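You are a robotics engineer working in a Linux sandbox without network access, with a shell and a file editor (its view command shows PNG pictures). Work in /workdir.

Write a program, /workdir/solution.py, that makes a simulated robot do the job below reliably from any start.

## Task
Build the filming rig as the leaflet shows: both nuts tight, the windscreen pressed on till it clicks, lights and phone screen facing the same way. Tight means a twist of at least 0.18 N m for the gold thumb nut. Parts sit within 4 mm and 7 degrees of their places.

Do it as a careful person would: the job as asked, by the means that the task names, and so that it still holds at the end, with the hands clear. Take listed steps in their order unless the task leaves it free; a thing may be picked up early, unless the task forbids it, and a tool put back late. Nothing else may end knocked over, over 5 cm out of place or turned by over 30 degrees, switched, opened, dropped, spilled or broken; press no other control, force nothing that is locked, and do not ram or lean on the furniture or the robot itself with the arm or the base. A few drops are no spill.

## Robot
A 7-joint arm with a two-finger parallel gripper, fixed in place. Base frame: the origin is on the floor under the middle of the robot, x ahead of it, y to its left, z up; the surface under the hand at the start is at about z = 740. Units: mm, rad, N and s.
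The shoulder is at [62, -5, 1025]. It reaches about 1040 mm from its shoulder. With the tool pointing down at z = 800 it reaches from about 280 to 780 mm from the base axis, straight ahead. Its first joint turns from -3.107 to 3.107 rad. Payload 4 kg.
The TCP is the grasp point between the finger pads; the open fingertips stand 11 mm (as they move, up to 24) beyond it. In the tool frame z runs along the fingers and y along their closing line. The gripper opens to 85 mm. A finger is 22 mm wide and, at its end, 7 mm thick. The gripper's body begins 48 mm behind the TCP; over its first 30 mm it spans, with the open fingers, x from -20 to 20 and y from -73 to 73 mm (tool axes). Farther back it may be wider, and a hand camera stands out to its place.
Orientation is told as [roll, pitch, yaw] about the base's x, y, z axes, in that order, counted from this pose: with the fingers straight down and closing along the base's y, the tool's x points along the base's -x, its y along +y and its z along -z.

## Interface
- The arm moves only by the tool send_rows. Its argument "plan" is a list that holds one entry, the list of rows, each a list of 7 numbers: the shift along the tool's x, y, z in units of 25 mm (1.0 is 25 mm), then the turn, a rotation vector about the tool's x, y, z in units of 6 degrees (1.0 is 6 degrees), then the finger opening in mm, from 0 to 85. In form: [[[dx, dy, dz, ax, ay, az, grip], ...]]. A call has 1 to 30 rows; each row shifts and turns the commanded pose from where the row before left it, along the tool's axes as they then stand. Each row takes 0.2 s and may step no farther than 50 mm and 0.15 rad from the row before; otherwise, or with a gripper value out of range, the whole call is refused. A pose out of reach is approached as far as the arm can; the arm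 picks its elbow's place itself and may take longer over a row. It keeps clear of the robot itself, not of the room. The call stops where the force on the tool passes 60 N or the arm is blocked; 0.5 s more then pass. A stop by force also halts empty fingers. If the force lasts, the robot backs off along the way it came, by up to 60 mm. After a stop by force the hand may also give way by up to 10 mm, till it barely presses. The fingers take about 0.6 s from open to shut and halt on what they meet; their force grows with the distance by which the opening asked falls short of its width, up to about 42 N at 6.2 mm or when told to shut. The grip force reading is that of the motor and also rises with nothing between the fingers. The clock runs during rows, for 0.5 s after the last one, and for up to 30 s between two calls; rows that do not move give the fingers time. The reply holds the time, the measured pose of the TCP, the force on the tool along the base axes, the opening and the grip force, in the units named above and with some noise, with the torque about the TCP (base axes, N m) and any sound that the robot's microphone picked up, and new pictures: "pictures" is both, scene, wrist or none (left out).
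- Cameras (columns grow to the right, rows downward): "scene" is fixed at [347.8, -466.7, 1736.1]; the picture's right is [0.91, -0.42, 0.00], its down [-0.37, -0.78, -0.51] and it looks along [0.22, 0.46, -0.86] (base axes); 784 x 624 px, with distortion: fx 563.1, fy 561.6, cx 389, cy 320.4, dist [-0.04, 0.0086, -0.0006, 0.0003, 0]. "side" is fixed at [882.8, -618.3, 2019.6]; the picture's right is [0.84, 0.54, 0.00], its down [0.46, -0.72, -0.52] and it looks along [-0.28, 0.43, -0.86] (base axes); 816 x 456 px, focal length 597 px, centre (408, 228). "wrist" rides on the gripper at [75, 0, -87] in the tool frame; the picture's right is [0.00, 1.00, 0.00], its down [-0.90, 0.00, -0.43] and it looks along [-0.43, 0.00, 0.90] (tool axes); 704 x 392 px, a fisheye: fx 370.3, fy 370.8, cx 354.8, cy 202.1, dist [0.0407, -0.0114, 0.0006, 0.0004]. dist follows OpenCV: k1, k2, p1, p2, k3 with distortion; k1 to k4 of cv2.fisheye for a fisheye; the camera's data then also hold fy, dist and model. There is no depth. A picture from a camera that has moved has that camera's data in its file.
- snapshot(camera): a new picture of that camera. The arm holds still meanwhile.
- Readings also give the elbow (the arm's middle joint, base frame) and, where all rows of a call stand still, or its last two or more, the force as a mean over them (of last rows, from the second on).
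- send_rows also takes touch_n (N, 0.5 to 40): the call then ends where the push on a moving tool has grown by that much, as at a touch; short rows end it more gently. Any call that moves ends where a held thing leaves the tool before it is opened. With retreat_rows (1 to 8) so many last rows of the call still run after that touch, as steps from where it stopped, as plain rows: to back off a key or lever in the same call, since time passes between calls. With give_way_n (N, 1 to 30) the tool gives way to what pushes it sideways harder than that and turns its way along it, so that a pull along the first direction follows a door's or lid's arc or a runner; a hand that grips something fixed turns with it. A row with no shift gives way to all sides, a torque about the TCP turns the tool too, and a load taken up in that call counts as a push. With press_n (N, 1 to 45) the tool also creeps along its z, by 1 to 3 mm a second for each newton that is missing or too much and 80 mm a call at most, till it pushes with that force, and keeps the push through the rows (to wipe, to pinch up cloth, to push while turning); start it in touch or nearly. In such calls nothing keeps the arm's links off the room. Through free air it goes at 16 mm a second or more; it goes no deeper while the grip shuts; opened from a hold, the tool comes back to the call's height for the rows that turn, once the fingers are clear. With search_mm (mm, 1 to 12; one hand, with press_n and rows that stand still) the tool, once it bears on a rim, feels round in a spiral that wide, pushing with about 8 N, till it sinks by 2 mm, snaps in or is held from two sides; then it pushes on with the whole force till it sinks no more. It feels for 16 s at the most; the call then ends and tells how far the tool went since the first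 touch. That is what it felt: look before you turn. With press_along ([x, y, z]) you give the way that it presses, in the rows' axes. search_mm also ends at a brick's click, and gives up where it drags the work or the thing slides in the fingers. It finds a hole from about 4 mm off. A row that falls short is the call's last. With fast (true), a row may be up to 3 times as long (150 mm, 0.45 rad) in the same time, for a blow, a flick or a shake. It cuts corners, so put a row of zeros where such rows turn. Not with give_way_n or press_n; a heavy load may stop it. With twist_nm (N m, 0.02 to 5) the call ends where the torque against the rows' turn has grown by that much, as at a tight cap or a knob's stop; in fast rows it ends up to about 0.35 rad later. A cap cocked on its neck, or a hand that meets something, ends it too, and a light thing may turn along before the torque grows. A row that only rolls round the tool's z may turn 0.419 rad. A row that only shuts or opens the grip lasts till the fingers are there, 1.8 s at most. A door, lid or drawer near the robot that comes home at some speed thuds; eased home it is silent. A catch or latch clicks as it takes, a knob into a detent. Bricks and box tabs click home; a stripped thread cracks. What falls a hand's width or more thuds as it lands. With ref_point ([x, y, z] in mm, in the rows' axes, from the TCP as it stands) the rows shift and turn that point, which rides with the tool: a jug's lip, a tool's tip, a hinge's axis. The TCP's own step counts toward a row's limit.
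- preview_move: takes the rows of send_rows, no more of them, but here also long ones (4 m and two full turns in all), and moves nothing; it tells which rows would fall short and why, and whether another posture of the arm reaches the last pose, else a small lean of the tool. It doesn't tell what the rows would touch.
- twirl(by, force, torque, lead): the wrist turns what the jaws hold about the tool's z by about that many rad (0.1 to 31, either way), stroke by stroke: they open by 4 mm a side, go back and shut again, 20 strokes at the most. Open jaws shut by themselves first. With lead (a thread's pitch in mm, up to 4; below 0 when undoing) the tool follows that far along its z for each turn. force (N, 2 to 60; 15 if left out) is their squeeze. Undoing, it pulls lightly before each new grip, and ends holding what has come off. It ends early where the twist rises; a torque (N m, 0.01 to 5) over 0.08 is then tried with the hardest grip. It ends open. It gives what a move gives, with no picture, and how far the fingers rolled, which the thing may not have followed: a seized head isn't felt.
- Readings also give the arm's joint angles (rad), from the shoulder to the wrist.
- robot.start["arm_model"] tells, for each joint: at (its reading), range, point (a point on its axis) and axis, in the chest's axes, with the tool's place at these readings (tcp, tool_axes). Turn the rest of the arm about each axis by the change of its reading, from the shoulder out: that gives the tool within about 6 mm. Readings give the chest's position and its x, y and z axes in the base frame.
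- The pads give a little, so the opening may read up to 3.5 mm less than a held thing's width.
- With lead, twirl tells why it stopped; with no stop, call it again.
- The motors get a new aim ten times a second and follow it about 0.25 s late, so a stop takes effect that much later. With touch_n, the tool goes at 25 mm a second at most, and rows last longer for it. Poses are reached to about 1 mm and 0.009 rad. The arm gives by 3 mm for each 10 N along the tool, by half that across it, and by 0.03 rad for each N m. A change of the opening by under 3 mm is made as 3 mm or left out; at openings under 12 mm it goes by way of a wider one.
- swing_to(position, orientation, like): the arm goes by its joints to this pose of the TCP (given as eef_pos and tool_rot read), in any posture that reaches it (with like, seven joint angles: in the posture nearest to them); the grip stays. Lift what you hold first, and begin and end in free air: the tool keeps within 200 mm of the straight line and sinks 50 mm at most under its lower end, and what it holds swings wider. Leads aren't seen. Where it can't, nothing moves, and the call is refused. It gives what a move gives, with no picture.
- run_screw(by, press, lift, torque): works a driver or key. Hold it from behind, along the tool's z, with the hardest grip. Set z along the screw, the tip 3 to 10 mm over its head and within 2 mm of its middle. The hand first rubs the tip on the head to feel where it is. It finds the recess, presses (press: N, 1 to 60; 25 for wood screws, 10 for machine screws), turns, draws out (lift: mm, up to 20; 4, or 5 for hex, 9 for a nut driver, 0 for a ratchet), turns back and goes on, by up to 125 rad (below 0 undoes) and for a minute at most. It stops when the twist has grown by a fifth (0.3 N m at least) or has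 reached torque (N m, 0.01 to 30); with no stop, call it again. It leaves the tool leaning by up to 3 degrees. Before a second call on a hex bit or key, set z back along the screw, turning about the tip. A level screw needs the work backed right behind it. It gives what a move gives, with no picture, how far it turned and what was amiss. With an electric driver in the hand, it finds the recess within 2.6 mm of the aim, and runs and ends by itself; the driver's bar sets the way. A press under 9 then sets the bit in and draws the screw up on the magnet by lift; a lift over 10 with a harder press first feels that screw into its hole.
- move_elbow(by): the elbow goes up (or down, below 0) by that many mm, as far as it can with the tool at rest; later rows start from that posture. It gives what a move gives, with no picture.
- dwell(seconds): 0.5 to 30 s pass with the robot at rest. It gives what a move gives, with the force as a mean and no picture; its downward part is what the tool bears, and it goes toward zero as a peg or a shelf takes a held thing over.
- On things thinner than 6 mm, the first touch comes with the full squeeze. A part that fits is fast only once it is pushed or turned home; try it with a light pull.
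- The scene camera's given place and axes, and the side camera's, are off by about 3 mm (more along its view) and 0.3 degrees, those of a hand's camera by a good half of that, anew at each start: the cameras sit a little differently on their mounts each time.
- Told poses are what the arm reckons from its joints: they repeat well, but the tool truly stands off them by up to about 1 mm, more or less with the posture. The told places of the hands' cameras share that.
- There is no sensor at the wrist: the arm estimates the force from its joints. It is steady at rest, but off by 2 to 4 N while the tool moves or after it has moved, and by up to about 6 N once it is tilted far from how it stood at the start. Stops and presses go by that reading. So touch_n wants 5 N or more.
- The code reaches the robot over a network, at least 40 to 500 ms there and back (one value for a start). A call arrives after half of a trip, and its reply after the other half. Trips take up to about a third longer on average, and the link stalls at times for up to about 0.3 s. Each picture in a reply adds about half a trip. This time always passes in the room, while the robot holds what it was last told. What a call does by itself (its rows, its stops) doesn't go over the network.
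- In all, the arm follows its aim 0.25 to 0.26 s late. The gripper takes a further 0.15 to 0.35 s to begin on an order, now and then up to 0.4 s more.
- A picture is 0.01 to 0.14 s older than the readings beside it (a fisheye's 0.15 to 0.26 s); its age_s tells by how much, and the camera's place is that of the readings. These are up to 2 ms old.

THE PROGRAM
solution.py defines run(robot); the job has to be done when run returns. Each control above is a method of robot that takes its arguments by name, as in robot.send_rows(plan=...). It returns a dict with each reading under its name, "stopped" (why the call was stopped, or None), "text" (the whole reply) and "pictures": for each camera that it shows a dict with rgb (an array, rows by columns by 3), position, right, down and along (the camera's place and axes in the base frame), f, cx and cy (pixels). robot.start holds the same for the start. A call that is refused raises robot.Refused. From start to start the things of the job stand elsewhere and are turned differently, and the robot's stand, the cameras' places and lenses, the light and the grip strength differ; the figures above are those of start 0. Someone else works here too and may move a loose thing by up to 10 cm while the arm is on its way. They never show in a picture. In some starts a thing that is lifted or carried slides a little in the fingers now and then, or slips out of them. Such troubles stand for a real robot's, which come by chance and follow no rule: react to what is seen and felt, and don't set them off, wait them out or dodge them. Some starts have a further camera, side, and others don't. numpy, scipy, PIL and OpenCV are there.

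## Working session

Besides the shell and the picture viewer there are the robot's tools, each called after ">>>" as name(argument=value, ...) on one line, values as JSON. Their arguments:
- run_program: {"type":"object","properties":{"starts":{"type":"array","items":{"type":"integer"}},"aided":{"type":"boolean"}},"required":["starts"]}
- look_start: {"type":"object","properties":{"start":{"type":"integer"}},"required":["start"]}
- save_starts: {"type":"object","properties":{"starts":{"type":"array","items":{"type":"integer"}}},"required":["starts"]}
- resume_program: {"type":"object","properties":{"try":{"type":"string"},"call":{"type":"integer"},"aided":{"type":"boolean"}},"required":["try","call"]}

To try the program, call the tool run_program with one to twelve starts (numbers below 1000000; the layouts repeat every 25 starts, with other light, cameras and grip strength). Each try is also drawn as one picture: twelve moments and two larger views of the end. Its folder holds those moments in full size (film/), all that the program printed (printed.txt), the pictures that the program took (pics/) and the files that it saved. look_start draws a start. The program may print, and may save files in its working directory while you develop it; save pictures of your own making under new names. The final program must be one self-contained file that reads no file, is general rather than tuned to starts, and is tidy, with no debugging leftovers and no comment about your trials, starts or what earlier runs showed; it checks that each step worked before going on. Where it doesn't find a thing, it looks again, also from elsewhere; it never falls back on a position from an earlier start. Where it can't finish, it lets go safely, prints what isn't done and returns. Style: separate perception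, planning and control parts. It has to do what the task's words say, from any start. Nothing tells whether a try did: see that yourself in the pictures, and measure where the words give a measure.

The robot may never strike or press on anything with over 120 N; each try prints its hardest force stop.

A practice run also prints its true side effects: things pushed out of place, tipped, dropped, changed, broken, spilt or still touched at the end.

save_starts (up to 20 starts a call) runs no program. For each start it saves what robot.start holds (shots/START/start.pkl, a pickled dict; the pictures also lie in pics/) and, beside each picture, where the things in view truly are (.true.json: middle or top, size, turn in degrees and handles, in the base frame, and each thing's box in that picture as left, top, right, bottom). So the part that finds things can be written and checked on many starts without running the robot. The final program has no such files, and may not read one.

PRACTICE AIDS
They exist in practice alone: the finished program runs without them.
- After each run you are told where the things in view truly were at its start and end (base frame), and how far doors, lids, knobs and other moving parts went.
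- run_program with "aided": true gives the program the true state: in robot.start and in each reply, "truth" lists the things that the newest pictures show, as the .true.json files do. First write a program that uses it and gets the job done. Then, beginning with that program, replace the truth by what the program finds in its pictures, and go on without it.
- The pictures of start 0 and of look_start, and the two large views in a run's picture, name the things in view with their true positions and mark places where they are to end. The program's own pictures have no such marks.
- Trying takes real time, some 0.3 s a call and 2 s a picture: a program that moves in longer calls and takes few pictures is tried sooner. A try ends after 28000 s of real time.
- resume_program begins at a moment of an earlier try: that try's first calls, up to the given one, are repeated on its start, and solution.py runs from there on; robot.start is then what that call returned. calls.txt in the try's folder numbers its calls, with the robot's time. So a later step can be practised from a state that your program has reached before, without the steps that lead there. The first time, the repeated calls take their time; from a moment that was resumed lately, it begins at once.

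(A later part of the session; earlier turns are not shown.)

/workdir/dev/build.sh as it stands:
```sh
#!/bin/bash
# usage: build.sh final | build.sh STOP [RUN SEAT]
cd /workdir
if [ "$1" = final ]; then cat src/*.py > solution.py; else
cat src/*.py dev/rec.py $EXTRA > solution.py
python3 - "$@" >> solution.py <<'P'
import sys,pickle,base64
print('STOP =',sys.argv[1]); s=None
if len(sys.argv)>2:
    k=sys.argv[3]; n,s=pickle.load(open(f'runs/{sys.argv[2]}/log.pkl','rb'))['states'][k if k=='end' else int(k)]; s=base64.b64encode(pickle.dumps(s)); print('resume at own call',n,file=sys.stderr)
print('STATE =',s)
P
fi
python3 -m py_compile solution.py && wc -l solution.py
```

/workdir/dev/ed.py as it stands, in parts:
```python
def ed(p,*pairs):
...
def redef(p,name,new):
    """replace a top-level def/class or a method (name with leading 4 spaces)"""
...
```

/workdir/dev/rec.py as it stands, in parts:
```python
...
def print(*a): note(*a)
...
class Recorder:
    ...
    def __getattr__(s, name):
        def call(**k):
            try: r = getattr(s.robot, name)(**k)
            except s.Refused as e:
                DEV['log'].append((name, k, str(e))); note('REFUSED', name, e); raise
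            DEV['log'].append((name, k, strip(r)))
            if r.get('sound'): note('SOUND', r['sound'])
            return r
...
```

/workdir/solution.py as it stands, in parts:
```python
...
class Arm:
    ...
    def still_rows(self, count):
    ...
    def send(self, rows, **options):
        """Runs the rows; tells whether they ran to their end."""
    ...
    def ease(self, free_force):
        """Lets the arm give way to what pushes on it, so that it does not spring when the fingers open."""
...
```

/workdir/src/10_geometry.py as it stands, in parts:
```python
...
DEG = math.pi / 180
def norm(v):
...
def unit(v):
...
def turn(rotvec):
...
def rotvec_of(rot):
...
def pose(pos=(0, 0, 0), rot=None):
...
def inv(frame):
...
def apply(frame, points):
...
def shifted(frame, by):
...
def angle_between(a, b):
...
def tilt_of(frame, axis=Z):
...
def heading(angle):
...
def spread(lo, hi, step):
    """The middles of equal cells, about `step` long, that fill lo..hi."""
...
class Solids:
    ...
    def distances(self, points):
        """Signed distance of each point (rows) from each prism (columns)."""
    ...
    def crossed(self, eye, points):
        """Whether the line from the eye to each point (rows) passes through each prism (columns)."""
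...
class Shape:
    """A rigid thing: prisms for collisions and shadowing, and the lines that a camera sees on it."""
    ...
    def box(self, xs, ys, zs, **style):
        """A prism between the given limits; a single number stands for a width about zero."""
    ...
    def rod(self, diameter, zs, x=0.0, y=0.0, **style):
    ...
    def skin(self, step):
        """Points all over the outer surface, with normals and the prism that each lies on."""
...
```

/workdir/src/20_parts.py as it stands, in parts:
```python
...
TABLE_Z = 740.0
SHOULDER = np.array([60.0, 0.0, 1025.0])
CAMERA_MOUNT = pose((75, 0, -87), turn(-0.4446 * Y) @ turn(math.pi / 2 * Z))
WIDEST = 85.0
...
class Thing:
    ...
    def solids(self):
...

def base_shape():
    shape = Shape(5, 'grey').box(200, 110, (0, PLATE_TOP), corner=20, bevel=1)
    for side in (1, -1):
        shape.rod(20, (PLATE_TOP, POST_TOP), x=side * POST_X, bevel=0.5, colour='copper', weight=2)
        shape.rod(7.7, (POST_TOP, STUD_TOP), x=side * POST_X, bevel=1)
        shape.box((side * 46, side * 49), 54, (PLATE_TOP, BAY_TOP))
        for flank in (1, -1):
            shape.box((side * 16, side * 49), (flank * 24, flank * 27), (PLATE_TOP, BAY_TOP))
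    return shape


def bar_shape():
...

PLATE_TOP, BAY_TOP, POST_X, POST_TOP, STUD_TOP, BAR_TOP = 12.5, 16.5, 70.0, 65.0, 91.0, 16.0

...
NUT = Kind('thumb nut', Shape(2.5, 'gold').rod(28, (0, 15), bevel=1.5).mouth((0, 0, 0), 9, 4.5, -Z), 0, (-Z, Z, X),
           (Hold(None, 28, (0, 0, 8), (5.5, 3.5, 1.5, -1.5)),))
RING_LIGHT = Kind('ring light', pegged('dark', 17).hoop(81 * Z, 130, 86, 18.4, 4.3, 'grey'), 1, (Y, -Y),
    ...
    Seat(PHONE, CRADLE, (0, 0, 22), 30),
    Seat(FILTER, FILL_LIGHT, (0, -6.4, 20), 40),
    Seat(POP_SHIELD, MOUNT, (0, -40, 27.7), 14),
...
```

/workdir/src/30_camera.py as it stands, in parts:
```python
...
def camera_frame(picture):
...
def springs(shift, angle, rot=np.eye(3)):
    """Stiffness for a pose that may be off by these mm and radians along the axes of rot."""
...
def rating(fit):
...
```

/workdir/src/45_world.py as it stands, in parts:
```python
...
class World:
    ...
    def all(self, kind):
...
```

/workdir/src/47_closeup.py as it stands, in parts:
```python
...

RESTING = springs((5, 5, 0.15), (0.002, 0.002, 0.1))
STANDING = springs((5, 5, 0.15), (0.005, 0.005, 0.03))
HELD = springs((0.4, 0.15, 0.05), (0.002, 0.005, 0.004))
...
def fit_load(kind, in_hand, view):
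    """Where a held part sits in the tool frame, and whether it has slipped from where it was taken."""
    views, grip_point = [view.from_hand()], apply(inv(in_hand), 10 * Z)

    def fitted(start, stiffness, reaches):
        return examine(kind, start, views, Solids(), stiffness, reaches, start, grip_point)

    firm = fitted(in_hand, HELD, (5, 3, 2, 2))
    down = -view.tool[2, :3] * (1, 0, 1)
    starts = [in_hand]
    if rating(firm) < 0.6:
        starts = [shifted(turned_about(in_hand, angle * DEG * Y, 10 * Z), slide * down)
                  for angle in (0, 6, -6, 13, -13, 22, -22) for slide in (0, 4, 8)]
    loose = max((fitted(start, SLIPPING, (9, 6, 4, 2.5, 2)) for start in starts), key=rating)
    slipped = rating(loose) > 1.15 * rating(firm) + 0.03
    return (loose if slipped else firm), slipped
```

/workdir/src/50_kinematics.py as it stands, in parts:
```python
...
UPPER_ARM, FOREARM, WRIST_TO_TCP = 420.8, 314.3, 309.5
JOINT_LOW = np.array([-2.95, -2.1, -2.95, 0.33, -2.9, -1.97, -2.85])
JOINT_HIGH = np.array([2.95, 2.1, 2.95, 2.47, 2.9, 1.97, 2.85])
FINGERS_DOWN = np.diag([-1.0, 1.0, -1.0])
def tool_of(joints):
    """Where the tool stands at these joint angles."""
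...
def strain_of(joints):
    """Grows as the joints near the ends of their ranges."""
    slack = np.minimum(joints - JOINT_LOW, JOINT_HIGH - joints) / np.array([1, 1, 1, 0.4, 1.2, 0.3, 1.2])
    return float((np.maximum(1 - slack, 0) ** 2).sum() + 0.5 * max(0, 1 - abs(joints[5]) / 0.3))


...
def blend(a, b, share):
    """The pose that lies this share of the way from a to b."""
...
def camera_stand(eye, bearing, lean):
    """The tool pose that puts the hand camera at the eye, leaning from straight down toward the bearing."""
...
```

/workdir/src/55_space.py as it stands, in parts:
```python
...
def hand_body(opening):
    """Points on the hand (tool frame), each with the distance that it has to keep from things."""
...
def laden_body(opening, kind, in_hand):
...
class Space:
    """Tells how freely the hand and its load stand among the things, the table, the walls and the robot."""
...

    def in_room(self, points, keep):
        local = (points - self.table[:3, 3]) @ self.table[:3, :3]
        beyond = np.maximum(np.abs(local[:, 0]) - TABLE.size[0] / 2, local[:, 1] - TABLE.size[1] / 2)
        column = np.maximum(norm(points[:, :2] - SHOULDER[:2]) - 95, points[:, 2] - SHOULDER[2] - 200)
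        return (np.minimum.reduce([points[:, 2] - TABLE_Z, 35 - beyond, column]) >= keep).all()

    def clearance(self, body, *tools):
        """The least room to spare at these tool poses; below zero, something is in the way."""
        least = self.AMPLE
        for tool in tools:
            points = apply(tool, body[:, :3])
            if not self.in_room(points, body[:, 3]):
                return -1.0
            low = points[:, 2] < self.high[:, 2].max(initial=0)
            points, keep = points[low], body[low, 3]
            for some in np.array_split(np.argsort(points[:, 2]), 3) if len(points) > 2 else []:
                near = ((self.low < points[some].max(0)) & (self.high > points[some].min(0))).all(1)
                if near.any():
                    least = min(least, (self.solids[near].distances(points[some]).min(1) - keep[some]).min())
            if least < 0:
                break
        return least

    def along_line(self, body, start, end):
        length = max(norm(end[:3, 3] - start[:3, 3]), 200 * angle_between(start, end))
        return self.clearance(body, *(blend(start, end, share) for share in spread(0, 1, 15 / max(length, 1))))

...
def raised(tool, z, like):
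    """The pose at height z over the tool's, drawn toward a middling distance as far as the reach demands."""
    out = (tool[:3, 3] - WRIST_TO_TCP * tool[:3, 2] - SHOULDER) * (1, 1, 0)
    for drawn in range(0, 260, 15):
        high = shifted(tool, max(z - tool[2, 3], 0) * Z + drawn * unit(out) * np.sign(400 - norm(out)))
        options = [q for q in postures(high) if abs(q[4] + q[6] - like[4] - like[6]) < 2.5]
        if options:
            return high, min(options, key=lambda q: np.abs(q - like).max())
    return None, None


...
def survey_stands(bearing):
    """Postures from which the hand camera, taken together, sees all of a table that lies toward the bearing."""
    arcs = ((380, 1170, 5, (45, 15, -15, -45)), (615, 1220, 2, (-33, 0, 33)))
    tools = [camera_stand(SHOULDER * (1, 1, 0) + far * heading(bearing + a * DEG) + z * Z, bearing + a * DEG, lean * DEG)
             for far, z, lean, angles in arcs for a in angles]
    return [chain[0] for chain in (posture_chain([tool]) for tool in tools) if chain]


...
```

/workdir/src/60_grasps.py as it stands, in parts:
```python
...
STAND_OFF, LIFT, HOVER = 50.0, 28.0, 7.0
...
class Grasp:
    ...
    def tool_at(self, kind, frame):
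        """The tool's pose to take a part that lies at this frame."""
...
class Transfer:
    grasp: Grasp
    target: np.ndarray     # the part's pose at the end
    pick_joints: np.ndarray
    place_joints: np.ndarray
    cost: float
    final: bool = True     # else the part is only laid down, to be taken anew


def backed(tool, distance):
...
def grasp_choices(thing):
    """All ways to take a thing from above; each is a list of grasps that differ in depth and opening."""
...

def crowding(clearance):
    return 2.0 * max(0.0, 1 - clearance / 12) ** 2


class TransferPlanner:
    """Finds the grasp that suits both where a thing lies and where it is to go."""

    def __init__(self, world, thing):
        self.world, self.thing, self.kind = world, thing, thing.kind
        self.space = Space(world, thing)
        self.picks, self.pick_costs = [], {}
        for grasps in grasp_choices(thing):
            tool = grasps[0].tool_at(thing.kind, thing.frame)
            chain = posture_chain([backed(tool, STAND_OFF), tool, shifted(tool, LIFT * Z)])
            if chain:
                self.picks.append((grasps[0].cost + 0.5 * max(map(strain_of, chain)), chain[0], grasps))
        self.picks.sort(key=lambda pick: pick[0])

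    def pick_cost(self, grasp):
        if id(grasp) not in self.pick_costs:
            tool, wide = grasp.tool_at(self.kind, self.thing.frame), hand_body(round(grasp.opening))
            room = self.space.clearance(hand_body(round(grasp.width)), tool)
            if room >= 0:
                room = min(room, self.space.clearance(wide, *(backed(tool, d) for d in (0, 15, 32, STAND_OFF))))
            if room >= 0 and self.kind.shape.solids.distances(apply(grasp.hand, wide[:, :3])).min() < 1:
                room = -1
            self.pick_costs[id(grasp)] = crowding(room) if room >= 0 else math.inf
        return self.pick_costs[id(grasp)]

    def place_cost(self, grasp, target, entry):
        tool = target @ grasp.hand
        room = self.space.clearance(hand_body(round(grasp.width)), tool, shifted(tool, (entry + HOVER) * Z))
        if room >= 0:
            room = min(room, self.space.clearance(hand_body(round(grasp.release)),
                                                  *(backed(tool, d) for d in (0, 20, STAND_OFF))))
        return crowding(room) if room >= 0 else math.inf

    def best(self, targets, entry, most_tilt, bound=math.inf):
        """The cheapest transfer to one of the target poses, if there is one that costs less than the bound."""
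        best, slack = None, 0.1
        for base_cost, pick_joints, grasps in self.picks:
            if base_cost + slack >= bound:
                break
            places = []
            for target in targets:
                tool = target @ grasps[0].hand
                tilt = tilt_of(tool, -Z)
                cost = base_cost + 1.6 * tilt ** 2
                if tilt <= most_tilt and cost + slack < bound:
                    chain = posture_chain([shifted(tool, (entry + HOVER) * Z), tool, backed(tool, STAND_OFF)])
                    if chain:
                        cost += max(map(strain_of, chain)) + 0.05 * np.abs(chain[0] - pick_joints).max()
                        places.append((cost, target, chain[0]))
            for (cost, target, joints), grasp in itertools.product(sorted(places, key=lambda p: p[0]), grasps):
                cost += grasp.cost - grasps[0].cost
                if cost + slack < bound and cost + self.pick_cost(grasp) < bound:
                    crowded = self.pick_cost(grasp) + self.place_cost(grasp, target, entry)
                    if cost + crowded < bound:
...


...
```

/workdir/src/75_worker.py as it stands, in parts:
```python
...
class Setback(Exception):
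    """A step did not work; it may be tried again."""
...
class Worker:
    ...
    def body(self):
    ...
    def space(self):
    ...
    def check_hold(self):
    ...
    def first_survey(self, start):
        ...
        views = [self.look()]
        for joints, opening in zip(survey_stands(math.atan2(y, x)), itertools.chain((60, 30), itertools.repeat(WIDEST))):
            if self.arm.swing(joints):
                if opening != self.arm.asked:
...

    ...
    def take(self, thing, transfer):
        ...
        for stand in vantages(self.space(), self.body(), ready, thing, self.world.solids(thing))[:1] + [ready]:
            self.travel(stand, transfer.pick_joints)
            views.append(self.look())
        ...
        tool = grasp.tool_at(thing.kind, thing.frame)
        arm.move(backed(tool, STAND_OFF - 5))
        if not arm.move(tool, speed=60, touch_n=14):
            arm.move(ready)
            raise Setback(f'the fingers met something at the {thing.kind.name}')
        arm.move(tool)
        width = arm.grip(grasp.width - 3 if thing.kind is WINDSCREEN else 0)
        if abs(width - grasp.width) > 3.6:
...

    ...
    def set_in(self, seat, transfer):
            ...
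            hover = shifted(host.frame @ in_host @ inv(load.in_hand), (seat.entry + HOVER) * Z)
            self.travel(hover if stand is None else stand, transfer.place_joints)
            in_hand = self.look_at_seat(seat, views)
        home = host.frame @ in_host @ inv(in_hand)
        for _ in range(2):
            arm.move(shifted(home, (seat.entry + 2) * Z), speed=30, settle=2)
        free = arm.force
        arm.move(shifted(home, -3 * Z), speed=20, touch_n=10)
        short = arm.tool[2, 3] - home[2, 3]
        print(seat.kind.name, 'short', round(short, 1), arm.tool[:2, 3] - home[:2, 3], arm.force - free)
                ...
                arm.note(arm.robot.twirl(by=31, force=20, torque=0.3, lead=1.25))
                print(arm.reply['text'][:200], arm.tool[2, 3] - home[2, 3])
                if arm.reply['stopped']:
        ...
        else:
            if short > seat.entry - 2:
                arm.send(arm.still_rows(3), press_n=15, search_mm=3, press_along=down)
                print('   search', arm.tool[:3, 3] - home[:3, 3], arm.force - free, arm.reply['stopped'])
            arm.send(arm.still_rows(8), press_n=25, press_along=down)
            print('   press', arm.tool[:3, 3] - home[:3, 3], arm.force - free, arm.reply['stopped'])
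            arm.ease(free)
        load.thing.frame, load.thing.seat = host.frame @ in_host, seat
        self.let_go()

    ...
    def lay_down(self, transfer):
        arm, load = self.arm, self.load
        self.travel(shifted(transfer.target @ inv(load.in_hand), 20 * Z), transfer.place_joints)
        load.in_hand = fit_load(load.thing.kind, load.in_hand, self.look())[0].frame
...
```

View /workdir/tmp/m.png

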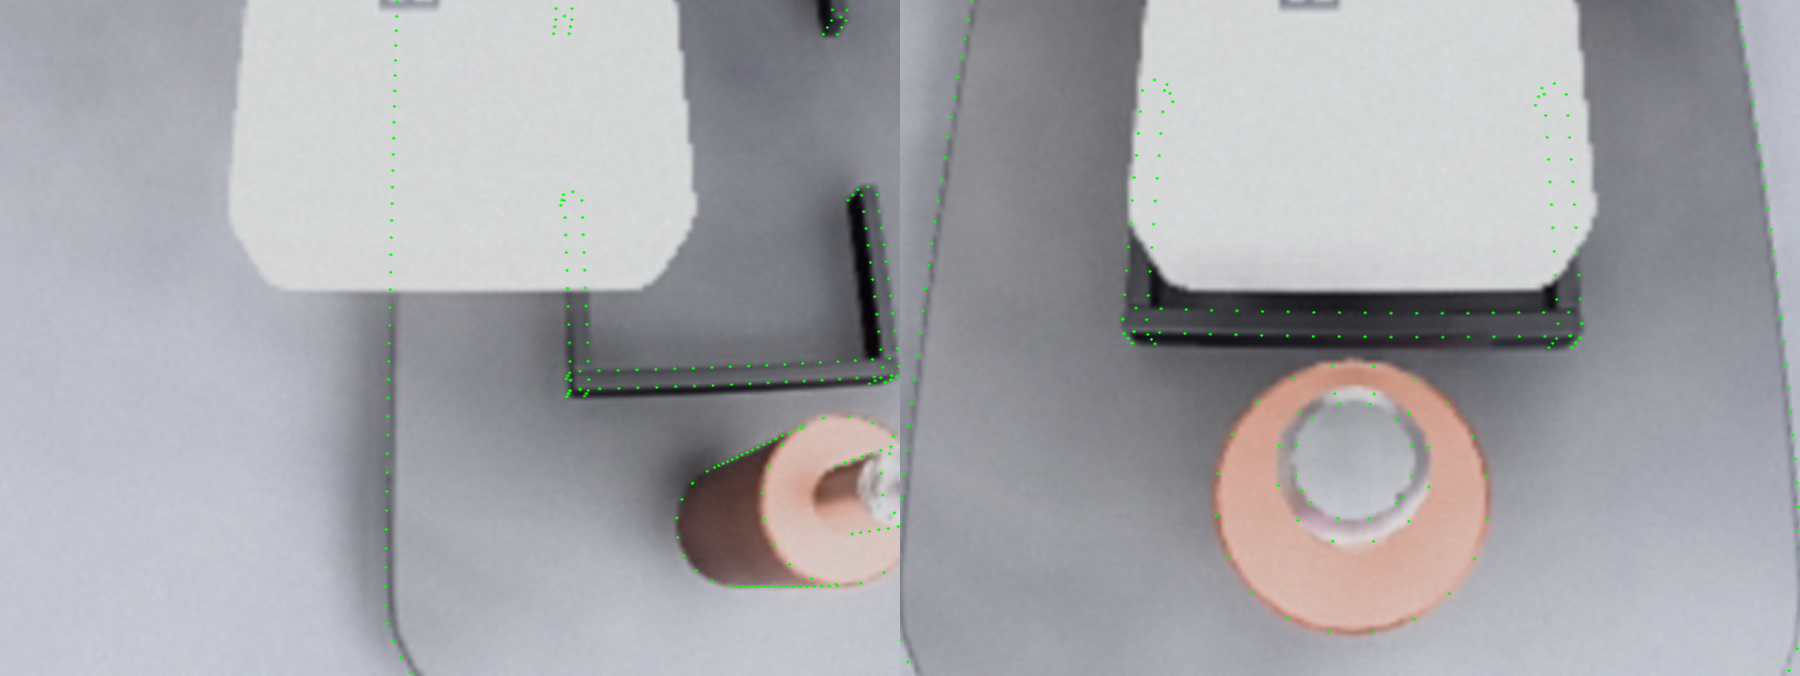

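```bash
cd /workdir; export OMP_NUM_THREADS=1 OPENBLAS_NUM_THREADS=1; python3 - <<'E'
exec(open('/workdir/dev/ed.py').read())
redef('src/20_parts.py','base_shape','''
def base_shape():
    shape = Shape(5, 'grey').box(200, 110, (2, PLATE_TOP), corner=20, bevel=1)
    for side in (1, -1):
        shape.rod(20, (PLATE_TOP, POST_TOP), x=side * POST_X, bevel=0.5, colour='copper', weight=2)
        shape.rod(8, (POST_TOP, STUD_TOP - 3), x=side * POST_X).rod(6, (STUD_TOP - 3, STUD_TOP), x=side * POST_X)
        shape.box((side * 45.6, side * 48.6), 53.4, (PLATE_TOP, BAY_TOP))
        for flank in (1, -1):
            shape.box((side * 16, side * 48.6), (flank * 23.7, flank * 26.7), (PLATE_TOP, BAY_TOP))
    return shape
''')
ed('src/20_parts.py','12.5, 16.5, 70.0, 65.0, 91.0, 16.0','14.0, 22.0, 70.0, 66.0, 91.0, 16.0',
'(5.5, 3.5, 1.5, -1.5)','(5.5, 3.5)')
# kinematics: one wrist branch
ed('src/50_kinematics.py','-2.9, -1.97, -2.85])','-2.9, 0.12, -2.85])',
'''    slack = np.minimum(joints - JOINT_LOW, JOINT_HIGH - joints) / np.array([1, 1, 1, 0.4, 1.2, 0.3, 1.2])
    return float((np.maximum(1 - slack, 0) ** 2).sum() + 0.5 * max(0, 1 - abs(joints[5]) / 0.3))''',
'''    slack = np.minimum(joints - JOINT_LOW, JOINT_HIGH - joints) / np.array([1, 1, 1, 0.4, 1.2, 0.3, 1.2])
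    return float((np.maximum(1 - slack, 0) ** 2).sum())''')
redef('src/50_kinematics.py','postures','''
def posture(tool):
    """The joint angles, with the elbow up and the wrist bent down, that give this tool pose; None if out of reach."""
    x, y, z = tool[:3, 3] - WRIST_TO_TCP * tool[:3, 2] - SHOULDER
    bend = (x * x + y * y + z * z - UPPER_ARM ** 2 - FOREARM ** 2) / (2 * UPPER_ARM * FOREARM)
    if not math.cos(JOINT_HIGH[3]) < bend < math.cos(JOINT_LOW[3]) or math.hypot(x, y) < 130:
        return None
    q1, q4 = math.atan2(y, x), math.acos(bend)
    q2 = math.atan2(math.hypot(x, y), z) - math.atan2(FOREARM * math.sin(q4), UPPER_ARM + FOREARM * bend)
    m = turn(-(q2 + q4) * Y) @ turn(-q1 * Z) @ tool[:3, :3]
    q = np.array([q1, q2, 0, q4, -math.atan2(m[1, 2], m[0, 2]), math.acos(min(m[2, 2], 1)), math.atan2(m[2, 1], m[2, 0])])
    return q if ((q > JOINT_LOW) & (q < JOINT_HIGH)).all() else None
''')
redef('src/50_kinematics.py','posture_chain','''
def strain_along(*tools):
    """The greatest strain on the way through these tool poses; infinite if the arm cannot go that way."""
    chain = []
    for tool in tools:
        joints = posture(tool)
        if joints is None or (chain and np.abs(joints - chain[-1]).max() > 1.0):
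            return math.inf
        chain.append(joints)
    return max(map(strain_of, chain))
''')
redef('src/55_space.py','    clearance','''
    def clearance(self, body, *tools, enough=0.0):
        """The least room to spare at these tool poses; the search ends once it is less than enough."""
        least = self.AMPLE
        for tool in tools:
            points = apply(tool, body[:, :3])
            overstep = self.overstep(points, body[:, 3])
            low = points[:, 2] < self.high[:, 2].max(initial=0)
            points, keep = points[low], body[low, 3]
            for some in np.array_split(np.argsort(points[:, 2]), 3) if len(points) > 2 and overstep <= -enough else []:
                near = ((self.low < points[some].max(0)) & (self.high > points[some].min(0))).all(1)
                if near.any():
                    least = min(least, (self.solids[near].distances(points[some]).min(1) - keep[some]).min())
            least = min(least, -overstep) if overstep else least
            if least < enough:
                break
        return least
''')
ed('src/55_space.py','''    def in_room(self, points, keep):
''','''    def overstep(self, points, keep):
        """By how much the points come too near the table, the walls round it or the robot's stand."""
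''','''        return (np.minimum.reduce([points[:, 2] - TABLE_Z, 35 - beyond, column]) >= keep).all()''',
'''        return max(0.0, (keep - np.minimum.reduce([points[:, 2] - TABLE_Z, 35 - beyond, column])).max())''')
s=open('/workdir/src/55_space.py').read(); s=s[:s.index('    def along_line')]+'''    def line_is_free(self, body, start, end):
        """Whether the straight way keeps clear of everything, or at least no tighter than its ends."""
        need = min(self.clearance(body, start, end, enough=-np.inf) - 0.5, 2)
        length = max(norm(end[:3, 3] - start[:3, 3]), 200 * angle_between(start, end), 1)
        tools = [blend(start, end, share) for share in spread(0, 1, 8 / length)]
        return self.clearance(body, *tools, enough=min(need, 0)) >= need

    def along_swing(self, body, start, end):
        tools = swing_path(start, end)
        lowest = min((body[:, :3] @ tool[2, :3]).min() + tool[2, 3] for tool in tools)
        return min(lowest - TABLE_Z, self.clearance(body, *tools))


def swing_path(start, end):
    count = 2 + int(np.abs(end - start) @ (600, 500, 300, 400, 200, 350, 150) / 35)
    return [tool_of(joints) for joints in np.linspace(start, end, count)]


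def raised(tool, z):
    """The pose at height z over the tool's, drawn toward a middling distance as far as the reach demands."""
    out = (tool[:3, 3] - WRIST_TO_TCP * tool[:3, 2] - SHOULDER) * (1, 1, 0)
    poses = (shifted(tool, max(z - tool[2, 3], 0) * Z + drawn * unit(out) * np.sign(400 - norm(out)))
             for drawn in range(0, 260, 15))
    return next((high for high in poses if posture(high) is not None), None)


def climb(space, body, low, high):
    """Poses from low to high: straight if that is free, else by way of a step back or aside."""
    if norm(high[:3, 3] - low[:3, 3]) < 1:
        return [low]
    if space.line_is_free(body, low, high):
        return [low, high]
    ways = [-low[:3, 2], unit(low[:3, 2] * (-1, -1, 0))] + [heading(a) for a in spread(0, 2 * math.pi, 0.8)]
    for far, way in itertools.product((40, 90, 150), ways):
        via = shifted(low, far * way)
        for path in ([low, via, high], [low, via, shifted(via, max(high[2, 3] - via[2, 3], 0) * Z), high]):
            if strain_along(*path[1:]) < math.inf and all(space.line_is_free(body, *leg) for leg in zip(path, path[1:])):
                return path
    return None


def plan_route(space, body, tool, goal):
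    """A way to the goal: poses to rise through, joint angles to swing to, poses to sink through; or None."""
    close = norm(goal[:3, 3] - tool[:3, 3]) < 150 and angle_between(tool, goal) < 0.4
    if close and space.line_is_free(body, tool, goal):
        return [goal], None, []
    for spare, rise in itertools.product((22, 8), range(0, 400, 30)):
        z = max(tool[2, 3], goal[2, 3]) + rise
        first, last = raised(tool, z), raised(goal, z)
        if first is None or last is None or space.along_swing(body, posture(first), posture(last)) < spare:
            continue
        up, down = climb(space, body, tool, first), climb(space, body, goal, last)
        if up and down:
            return up[1:], posture(last), down[-2::-1]
    return None


def survey_stands(bearing):
    """Tool poses from which the hand camera, taken together, sees all of a table that lies toward the bearing."""
    arcs = ((380, 1170, 5, (45, 15, -15, -45)), (615, 1220, 2, (-33, 0, 33)))
    tools = [camera_stand(SHOULDER * (1, 1, 0) + far * heading(bearing + a * DEG) + z * Z, bearing + a * DEG, lean * DEG)
             for far, z, lean, angles in arcs for a in angles]
    return [tool for tool in tools if posture(tool) is not None]


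def vantages(space, body, tool, thing, others):
    """Poses a little above and beside the tool's from which the camera sees the thing, best first."""
    points = apply(thing.frame, thing.kind.skin[::max(1, len(thing.kind.skin) // 40)])
    sideways = unit(tool[:3, 1] * (1, 1, 0))
    found = []
    for far, up, side in itertools.product((70, 45, 20), (40, 75, 15), (1, -1)):
        stand = shifted(tool, up * Z + far * side * sideways)
        if (len(found) < 4 and strain_along(stand, tool) < math.inf and space.clearance(body, stand) > 10
                and space.line_is_free(body, stand, tool)):
            hidden = others.crossed(apply(stand, CAMERA_MOUNT[:3, 3]), points).any(1).mean()
            found.append((hidden + 0.03 * len(found), stand))
    return [stand for _, stand in sorted(found, key=lambda pair: pair[0])]
'''
open('/workdir/src/55_space.py','w').write(s)
ed('src/60_grasps.py','''    pick_joints: np.ndarray
    place_joints: np.ndarray
''','')
redef('src/60_grasps.py','TransferPlanner','''
class TransferPlanner:
    """Finds the grasp that suits both where a thing lies and where it is to go."""

    def __init__(self, world, thing):
        self.thing, self.kind = thing, thing.kind
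        self.space = Space(world, thing)
        self.picks, self.pick_costs = [], {}
        for grasps in grasp_choices(thing):
            tool = grasps[0].tool_at(thing.kind, thing.frame)
            strain = strain_along(backed(tool, STAND_OFF), tool, shifted(tool, LIFT * Z))
            if strain < math.inf:
                self.picks.append((grasps[0].cost + 0.5 * strain, tool, grasps))
        self.picks.sort(key=lambda pick: pick[0])

    def room_cost(self, grasp, opening, tool):
        """The cost of coming in or leaving with the fingers this far open, and of having them shut there."""
        shut, wide = hand_body(round(grasp.width)), hand_body(round(opening))
        if self.space.clearance(shut, tool) < 0 or self.space.clearance(wide, tool) < 0:
            return math.inf
        return crowding(self.space.clearance(wide, *(backed(tool, d) for d in (8, 20, 35, STAND_OFF))))

    def lift_cost(self, grasp, tool, lift):
        """The cost of getting away with the load: straight up, or out from under something."""
        laden = laden_body(grasp.width, self.kind, inv(grasp.hand))
        lifted = shifted(tool, lift * Z)
        if self.space.clearance(hand_body(round(grasp.width)), shifted(tool, lift / 2 * Z)) < 0:
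            return math.inf
        for cost, way in ((0, Z), (1, unit(tool[:3, 2] * (-1, -1, 0)))):
            if self.space.clearance(laden, *(shifted(lifted, d * way) for d in range(0, 100, 18))) >= 1:
                return cost
        return math.inf

    def pick_cost(self, grasp):
        if id(grasp) not in self.pick_costs:
            tool = grasp.tool_at(self.kind, self.thing.frame)
            cost = self.room_cost(grasp, grasp.opening, tool)
            if cost < math.inf:
                fingers = apply(grasp.hand, hand_body(round(grasp.opening))[:, :3])
                fits = self.kind.shape.solids.distances(fingers).min() >= 1
                cost += self.lift_cost(grasp, tool, LIFT) if fits else math.inf
            self.pick_costs[id(grasp)] = cost
        return self.pick_costs[id(grasp)]

    def best(self, targets, entry, most_tilt, bound=math.inf):
        """The cheapest transfer to one of the target poses, if there is one that costs less than the bound."""
        best, slack = None, 0.1
        for base_cost, pick_tool, grasps in self.picks:
            if base_cost + slack >= bound:
                break
            places = []
            for target in targets:
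                tool = target @ grasps[0].hand
                tilt = tilt_of(tool, -Z)
                cost = base_cost + 1.6 * tilt ** 2 + 0.05 * angle_between(pick_tool, tool)
                if tilt <= most_tilt and cost + slack < bound:
                    strain = strain_along(shifted(tool, (entry + HOVER) * Z), tool, backed(tool, STAND_OFF))
                    places.append((cost + strain, target))
            for (cost, target), grasp in itertools.product(sorted(places, key=lambda p: p[0]), grasps):
                cost += grasp.cost - grasps[0].cost
                if cost + slack < bound and cost + self.pick_cost(grasp) < bound:
                    cost += self.pick_cost(grasp) + self.room_cost(grasp, grasp.release, target @ grasp.hand)
                    if cost < bound and self.lift_cost(grasp, target @ grasp.hand, entry + HOVER) == 0:
                        best, bound = Transfer(grasp, target, cost), cost
                    slack += 0.03 * (best is not None)
        return best
''')
redef('src/60_grasps.py','crowding','''
def crowding(clearance):
    return 2.0 * max(0.0, 1 - clearance / 10) ** 2 if clearance >= 0 else math.inf
''')
E
cat > src/70_arm.py <<'E'

# =====================================================================================
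# Control: moving the arm and the fingers
# =====================================================================================

ROW_SECONDS, ROW_SHIFT, ROW_TURN, MOST_ROWS = 0.2, 25.0, 6 * DEG, 30


class Arm:
    """Sends moves to the robot; keeps its latest readings and the pose that it aims at."""

    def __init__(self, robot):
        self.robot = robot
        self.bias = np.zeros(3)
        self.asked = WIDEST
        self.note(robot.start)

    def note(self, reply, aim=None):
        """Takes over a reply's readings; tool poses are kept in line with the hand camera's told place."""
        self.reply = reply
        self.joints = np.array(reply['joint angles'], float)
        self.opening = float(reply['grip_width'])
        self.force = np.array(reply.get('mean force', reply['ft_force']), float)
        picture = (reply.get('pictures') or {}).get('wrist')
        if picture:
            self.tool = camera_frame(picture) @ inv(CAMERA_MOUNT)
            self.bias += (self.tool[:3, 3] - reply['eef_pos'] - self.bias) * (0.1 if self.bias.any() else 1)
        else:
            rot = Rotation.from_euler('xyz', reply['tool_rot']).as_matrix() @ FINGERS_DOWN
            self.tool = pose(self.bias + reply['eef_pos'], rot)
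        self.aim = self.tool if aim is None or reply['stopped'] else aim
        return not reply['stopped']

    def heard(self, sound):
        return any(line.startswith('heard') and sound in line for line in self.reply['text'].splitlines())

    def follow(self, poses, **options):
        """Sends one row for each pose; tells whether the rows ran to their end."""
        for i in range(0, len(poses), MOST_ROWS):
            some = poses[i:i + MOST_ROWS]
            steps = [inv(a) @ b for a, b in zip([self.aim, *some], some)]
            rows = np.array([[*(s[:3, 3] / ROW_SHIFT), *(rotvec_of(s[:3, :3]) / ROW_TURN), self.asked] for s in steps])
            if not self.note(self.robot.send_rows(plan=[rows.round(6).tolist()], **options), some[-1]):
                return False
        return True

    def move(self, *goals, speed=230, settle=0, **options):
        """Goes in straight lines through the goals, easing in and out of each."""
        poses = []
        for origin, goal in zip((self.aim, *goals), goals):
            length = max(norm(goal[:3, 3] - origin[:3, 3]), 340 * angle_between(origin, goal))
            count = max(1, math.ceil(1.5 * length / (speed * ROW_SECONDS)))
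            poses += [blend(origin, goal, s * s * (3 - 2 * s)) for s in np.arange(1, count + 1) / count]
        return self.follow(poses + poses[-1:] * settle, **options)

    def move_by(self, shift, **options):
        return self.move(shifted(self.aim, shift), **options)

    def rest(self, rows, **options):
        return self.follow([self.aim] * rows, **options)

    def swing(self, joints):
        """Goes by the joints to this posture; where the robot refuses that, by rows along the same way."""
        start = self.joints
        hops = math.ceil(np.abs((joints - start) / (1.1, 1, 1, 1, 1.4, 0.9, 2.2)).max() + 1e-6)
        for stop in np.linspace(start, joints, hops + 1)[1:]:
            tool = tool_of(stop)
            angles = Rotation.from_matrix(tool[:3, :3] @ FINGERS_DOWN).as_euler('xyz')
            try:
                arrived = self.note(self.robot.swing_to(position=(tool[:3, 3] - self.bias).tolist(),
                                                        orientation=angles.tolist(), like=stop.tolist()), tool)
            except self.robot.Refused:
                arrived = self.move(*swing_path(self.joints, stop)[1:])
            if not arrived:
                return False
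        return True

    def grip(self, opening):
        self.asked = float(np.clip(opening, 0, WIDEST))
        self.rest(2)
        return self.opening

    def picture(self):
        """A picture of the hand camera, taken once the arm has come to rest in free air."""
        self.rest(2, pictures='wrist')
        if norm(self.tool[:3, 3] - self.aim[:3, 3]) > 1.5 or angle_between(self.tool, self.aim) > 0.015:
            self.aim = self.tool
        return self.reply['pictures']['wrist']
E
python3 - <<'E'
exec(open('/workdir/dev/ed.py').read())
redef('src/75_worker.py','    travel','''
    def travel(self, goal):
        """Takes the hand and its load through free space to the goal."""
        route = plan_route(self.space(), self.body(), self.arm.aim, goal)
        if route is None:
            raise Setback('there is no free way')
        up, joints, down = route
        arrived = self.arm.move(*up) and (joints is None or self.arm.swing(joints)) and self.arm.move(*down)
        self.check_hold()
        if not arrived:
            raise Setback('the arm was stopped on its way')
''')
ed('src/75_worker.py','for joints, opening in zip(','for stand, opening in zip(','if self.arm.swing(joints):','if self.arm.swing(posture(stand)):',
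'self.travel(stand, transfer.pick_joints)','self.travel(stand)',
'''        arm.move(backed(tool, STAND_OFF - 5))
        if not arm.move(tool, speed=60, touch_n=14):''','''        if not arm.move(backed(tool, STAND_OFF - 8), tool, speed=60, touch_n=14):''',
'''        arm.move(tool)
''','',
'else stand, transfer.place_joints)','else stand)',
'20 * Z), transfer.place_joints)','20 * Z))',
'''        for _ in range(2):
            arm.move(shifted(home, (seat.entry + 2) * Z), speed=30, settle=2)
        free = arm.force
        arm.move(shifted(home, -3 * Z), speed=20, touch_n=10)
''','''        free = arm.force
        arm.move(shifted(home, (seat.entry + 3) * Z), shifted(home, -6 * Z), speed=20, touch_n=10)
''',
'''                print(arm.reply['text'][:200], arm.tool[2, 3] - home[2, 3])''','''                print(arm.reply['text'][-200:], arm.tool[2, 3] - home[2, 3])''',
'''            if short > seat.entry - 2:
                arm.send(arm.still_rows(3), press_n=15, search_mm=3, press_along=down)''','''            if short > seat.entry - 5:
                arm.rest(3, press_n=15, search_mm=3, press_along=down)
                arm.aim = arm.tool''',
'''            arm.send(arm.still_rows(8), press_n=25, press_along=down)
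''','''            arm.move_by((home[2, 3] - arm.aim[2, 3] - 10) * Z, speed=15, touch_n=15)
''','''            arm.ease(free)
''','''            arm.move(arm.tool)
''')
ed('src/47_closeup.py','RESTING = springs((5, 5, 0.15)','RESTING = springs((5, 5, 0.6)','STANDING = springs((5, 5, 0.15)','STANDING = springs((5, 5, 0.6)',
'1.15 * rating(firm) + 0.03','1.3 * rating(firm) + 0.05')
ed('dev/rec.py',"if r.get('sound'): note('SOUND', r['sound'])","if 'heard' in r['text']: note('SOUND', r.get('heard'))")
E
echo 0 8 9 10 | xargs -P2 -n1 python3 dev/worlds.py; dev/build.sh 99
```

```text
0 front   95  0.4  0.1  0.0  0.0  1.3  2.6  0.1  0.2  0.1  0.6   XX  0.1  0.4 4s
0 front  -85  0.4  0.1  0.0  0.0  4.1   XX  0.1  0.5  0.1  0.5   XX  0.1  0.5 8s
8 front  -96  0.1  0.1  0.0  0.2  0.4   XX  0.1  0.7  0.0  0.1   XX  0.1  0.1 15s
9 front  177  0.3  0.0  0.0  0.0  0.4  6.8  0.1  0.1  0.1  0.5   XX  0.2  0.0 5s
9 front   -3  0.3  0.0  0.0  0.0  0.4  5.1  0.1  0.1  0.1  0.7   XX  0.4  0.0 5s
8 front   84  0.1  0.1  0.2  0.0  1.1 11.4  0.1  0.0  0.1  0.3   XX  0.2  0.1 8s
10 front  121  0.1  0.1  0.0  0.1  0.4  5.4  0.1  0.0  0.0  0.3   XX  0.2  0.3 5s
10 front  -59  0.1  0.1  0.0  0.1  0.4  5.1  0.1  0.5  0.0  0.3   XX  0.2  0.3 6s
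1866 solution.py
```

```bash
cd /workdir; sed -i 's/(0, -6.4, 20), 40)/(0, -6.4, 20), 46)/' src/20_parts.py; sed -i 's/if short > seat.entry - 5:/if short > seat.entry * 0.6:/' src/75_worker.py; dev/build.sh 99
```

```text
1866 solution.py
```

>>> run_program(starts=[0], aided=true)

```text
start 0: the program ran to its end; ended at 695 s after 144 calls; force stops 0; side effects: none; picture: runs/012_start0/film.png
truly, at the start (base frame, mm): filming rig base middle [517.0, 259.0, 786.0], turned -175.0 degrees; white battery pack middle [485.0, 478.0, 752.0], turned 11.0 degrees; pink rig bar middle [707.0, 116.0, 748.0], turned -87.0 degrees; stand ring light middle [597.0, -315.0, 827.0], turned -180.0 degrees; blue phone cradle middle [460.0, -249.0, 773.0], turned 67.0 degrees; grey fill light middle [493.0, -2.0, 751.0], turned -13.0 degrees; red microphone mount middle [675.0, -370.0, 760.0], turned -107.0 degrees; black pop shield middle [597.0, -45.0, 806.0], turned -180.0 degrees; purple phone middle [602.0, 494.0, 814.0], turned 17.0 degrees; yellow light filter middle [622.0, 427.0, 780.0], turned 17.0 degrees; silver pencil microphone middle [635.0, 383.0, 797.0], turned 17.0 degrees; gold thumb nut middle [660.0, -162.0, 747.0], turned 88.0 degrees; gold thumb nut middle [708.0, -176.0, 747.0], turned -169.0 degrees; orange windscreen middle [654.0, 560.0, 760.0], turned -175.0 degrees
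truly, at the end (base frame, mm): filming rig base middle [517.0, 259.0, 786.0], turned -175.0 degrees; white battery pack middle [517.0, 259.0, 766.0], turned 5.0 degrees; pink rig bar middle [518.0, 259.0, 814.0], turned -175.0 degrees; stand ring light middle [597.0, -315.0, 827.0], turned -180.0 degrees; blue phone cradle middle [460.0, -249.0, 773.0], turned 67.0 degrees; grey fill light middle [493.0, -2.0, 751.0], turned -13.0 degrees; red microphone mount middle [637.0, 255.0, 837.0], turned 6.0 degrees; black pop shield middle [597.0, -45.0, 806.0], turned -180.0 degrees; purple phone middle [602.0, 494.0, 814.0], turned 17.0 degrees; yellow light filter middle [622.0, 427.0, 780.0], turned 17.0 degrees; silver pencil microphone middle [635.0, 383.0, 797.0], turned 17.0 degrees; gold thumb nut middle [447.0, 253.0, 829.0], turned 68.0 degrees; gold thumb nut middle [587.0, 266.0, 829.0], turned -176.0 degrees; orange windscreen middle [654.0, 560.0, 760.0], turned -175.0 degrees; slotted block middle [619.0, 436.0, 752.0], turned 107.0 degrees; filming rig leaflet middle [872.0, 46.0, 873.0], turned -82.0 degrees
raceback (most recent call last):
  File "solution.py", line 1857, in run
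    try: _run(Recorder(robot))
         ~~~~^^^^^^^^^^^^^^^^^
  File "solution.py", line 1799, in run
    install(worker, seat)
    ~~~~~~~^^^^^^^^^^^^^^
  File "solution.py", line 1835, in g
    r = f(*a, **k)
  File "solution.py", line 1778, in install
    raise Setback('no grasp suits')
<run_path>.Setback: no grasp suits
```

```bash
cd /workdir; cat runs/012_start0/notes.txt | cut -c1-160 | grep -v "^chest\|^elbow"
```

```text
[12] REFUSED swing_to it found no way there; nothing moved
[20] === seat 0 battery t 40.4 cpu 40.76
[20] take battery cost 0.4 final True w 46 tilts 15 15
[24]   refit battery 0.85(0.94/1.00/61) [ 1.18 -0.13  0.64] [-0.    0.01  0.21]
[26]   refit battery 0.84(0.88/1.00/131) [-0.39  0.17 -0.12] [-0.02  0.01  0.01]
[33]   load 0.26(0.34/0.90/38)  [ 0.03 -0.03 -0.  ] [ 0.01 -0.   -0.06]
[33]   refit base 0.61(0.65/0.96/237) [ 0.8   0.45 -0.47] [0.01 0.02 0.1 ]
[35]   load 0.74(0.94/0.91/38)  [-0.15  0.02  0.  ] [-0.01  0.09  0.07]
[35]   refit base 0.60(0.65/0.95/350) [ 0.22 -0.3   0.56] [ 0.02 -0.02  0.01]
[36] battery short 5.7 [0.39 0.56] [-0.46  0.31  0.93]
[37]    search [-0.51  0.26  0.91] [-0.99 -0.38  9.29] None
[38]    press [-0.41  0.26  0.71] [ 0.34 -0.69 -0.37] stopped in row 5: the force on the tool changed by as much as was asked; the commanded pose now lies on th
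[42] === seat 1 bar t 125.9 cpu 41.57
[42] take bar cost 0.23 final True w 30 tilts 0 0
[46]   refit bar 0.66(0.88/0.79/102) [ 0.35 -0.16  0.7 ] [ 0.01 -0.01 -0.06]
[48]   refit bar 0.63(0.81/0.80/212) [0.06 0.11 0.09] [ 0.02  0.   -0.01]
[55]   load 0.45(0.63/0.80/60)  [-0.21 -0.03 -0.  ] [-0.    0.02 -0.09]
[55]   refit base 0.69(0.76/0.94/236) [-0.23  0.14 -0.23] [-0.02  0.01  0.02]
[57]   load 0.52(0.71/0.81/60)  [-0.23  0.01 -0.01] [-0.    0.15 -0.01]
[57]   refit base 0.73(0.78/0.95/296) [ 0.03 -0.07  0.25] [-0.03 -0.01 -0.03]
[58] bar short 0.3 [0.1  0.07] [-1.92  0.53  0.44]
[59]    press [0.1  0.07 0.15] [-1.92  0.23  1.94] stopped in row 6: the force on the tool changed by as much as was asked; the commanded pose now lies on the r
[63] === seat 2 thumb nut t 172.8 cpu 42.38
[63] take thumb nut cost 0.01 final True w 28 tilts 0 0
[68]   refit thumb nut 0.49(0.70/0.79/47) [ 0.31 -0.68  0.04] [-0.    0.01 -0.  ]
[68]   NEAR thumb nut 0.49(0.70/0.79/47) [ 0.3  -0.72  0.14] [-0.    0.01  0.  ]
[70]   refit thumb nut 0.54(0.74/0.77/95) [-0.07 -0.    0.71] [-0.01 -0.01  0.  ]
[76]   load 0.69(0.91/0.92/27) SLIP [-0.83 -0.03  1.62] [-0.02 -2.75  0.  ]
[76]   refit bar 0.61(0.80/0.80/128) [-0.14 -0.32  0.26] [ 0.12 -0.03  0.26]
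[78]   load 0.60(0.92/0.80/27)  [0.   0.02 0.  ] [-0.    0.03 -0.  ]
[78]   refit bar 0.66(0.81/0.83/297) [ 0.54  0.14 -0.1 ] [0.   0.06 0.  ]
[79] thumb nut short 6.8 [-0.7  -0.14] [0.32 0.03 1.83]
[80] 0.705, 1.241, -0.536, 1.173, -2.978]
fingers rolled: 14.486
strokes: 6 3.53
[81] 0.672, 1.246, -0.515, 1.162, -2.824]
fingers rolled: 15.533
strokes: 6 1.43
[82] 307.1]
fingers rolled: 7.854
strokes: 5
stopped: the twist at the wrist rose to the torque asked for -0.47
[85] === seat 3 thumb nut t 396.2 cpu 43.62
[85] take thumb nut cost 0.05 final True w 28 tilts 0 0
[89]   refit thumb nut 0.57(0.81/0.79/47) [ 0.27 -0.27  0.22] [-0.  0. -0.]
[91]   refit thumb nut 0.64(0.80/0.86/95) [-0.    0.01 -0.08] [-0.01  0.01 -0.  ]
[97]   load 0.52(0.80/0.79/27)  [-0.    0.01  0.  ] [-0.    0.02  0.  ]
[97]   refit bar 0.38(0.73/0.55/124) [ 0.3  -0.12  0.36] [ 0.02 -0.08 -0.02]
[99]   load 0.44(0.77/0.69/27)  [ 0.01 -0.01  0.  ] [0.   0.02 0.  ]
[99]   refit bar 0.40(0.73/0.57/193) [-0.05  0.03  0.24] [ 0.18 -0.07  0.01]
[100] thumb nut short 7.8 [0.65 0.24] [-1.33 -1.26 -0.32]
[101]  0.827, 1.759, -0.611, 0.962, -3.07]
fingers rolled: 15.184
strokes: 6 4.38
[102]  0.838, 1.747, -0.62, 0.983, -3.068]
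fingers rolled: 15.708
strokes: 6 1.98
[103] 373.1]
fingers rolled: 6.964
strokes: 5
stopped: the twist at the wrist rose to the torque asked for 0.58
[106] === seat 4 microphone mount t 616.1 cpu 44.76
[106] take microphone mount cost 4.08 final False w 32 tilts 2 2
[111]   refit microphone mount 0.65(0.76/0.89/158) [ 0.51 -0.45 -0.48] [-0.01  0.   -0.36]
[113]   refit microphone mount 0.65(0.71/0.94/286) [-0.83 -0.65 -1.42] [ 0.   -0.01 -0.64]
[121]   load 0.45(0.74/0.64/98)  [-0.14 -0.05 -0.01] [-0.    0.02 -0.01]
[125] take microphone mount cost 0.3 final True w 32 tilts 17 15
[128]   refit microphone mount 0.47(0.79/0.62/153) [ 0.78  0.72 -0.64] [-0.    0.04  0.08]
[128]   NEAR microphone mount 0.47(0.78/0.63/152) [ 0.81  0.64 -0.34] [-0.01  0.04  0.16]
[130]   refit microphone mount 0.53(0.79/0.68/299) [-0.08  0.25 -0.73] [-0.02  0.02 -0.19]
[136]   load 0.70(0.80/0.93/89)  [ 0.15 -0.06  0.04] [ 0.01 -0.23 -0.02]
[136]   refit bar 0.69(0.77/0.92/266) [ 0.05  0.48 -0.47] [-0.35  0.02  0.16]
[138]   load 0.69(0.80/0.93/89)  [ 0.17 -0.05  0.04] [ 0.02 -0.22 -0.03]
[138]   refit bar 0.72(0.78/0.94/433) [ 0.11 -0.05  0.04] [-0.31 -0.   -0.01]
[139] microphone mount short 0.1 [-0.34 -0.85] [-0.42 -0.41  2.07]
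[140]    press [-0.14 -0.75  0.13] [-0.32 -0.41  2.07] stopped in row 6: the force on the tool changed by as much as was asked; the commanded pose now lies on t
[144] === seat 5 fill light t 694.4 cpu 48.37
[144] Traceback (most recent call last):
  File "solution.py", line 1857, in run
    try: _run(Recorder(robot))
         ~~~~^^^^^^^^^^^^^^^^^
  File "solution.py", line 1799, in run
    install(worker, seat)
    ~~~~~~~^^^^^^^^^^^^^^
  File "solution.py", line 1835, in g
    r = f(*a, **k)
  File "solution.py", line 1778, in install
    raise Setback('no grasp suits')
<run_path>.Setback: no grasp suits
```

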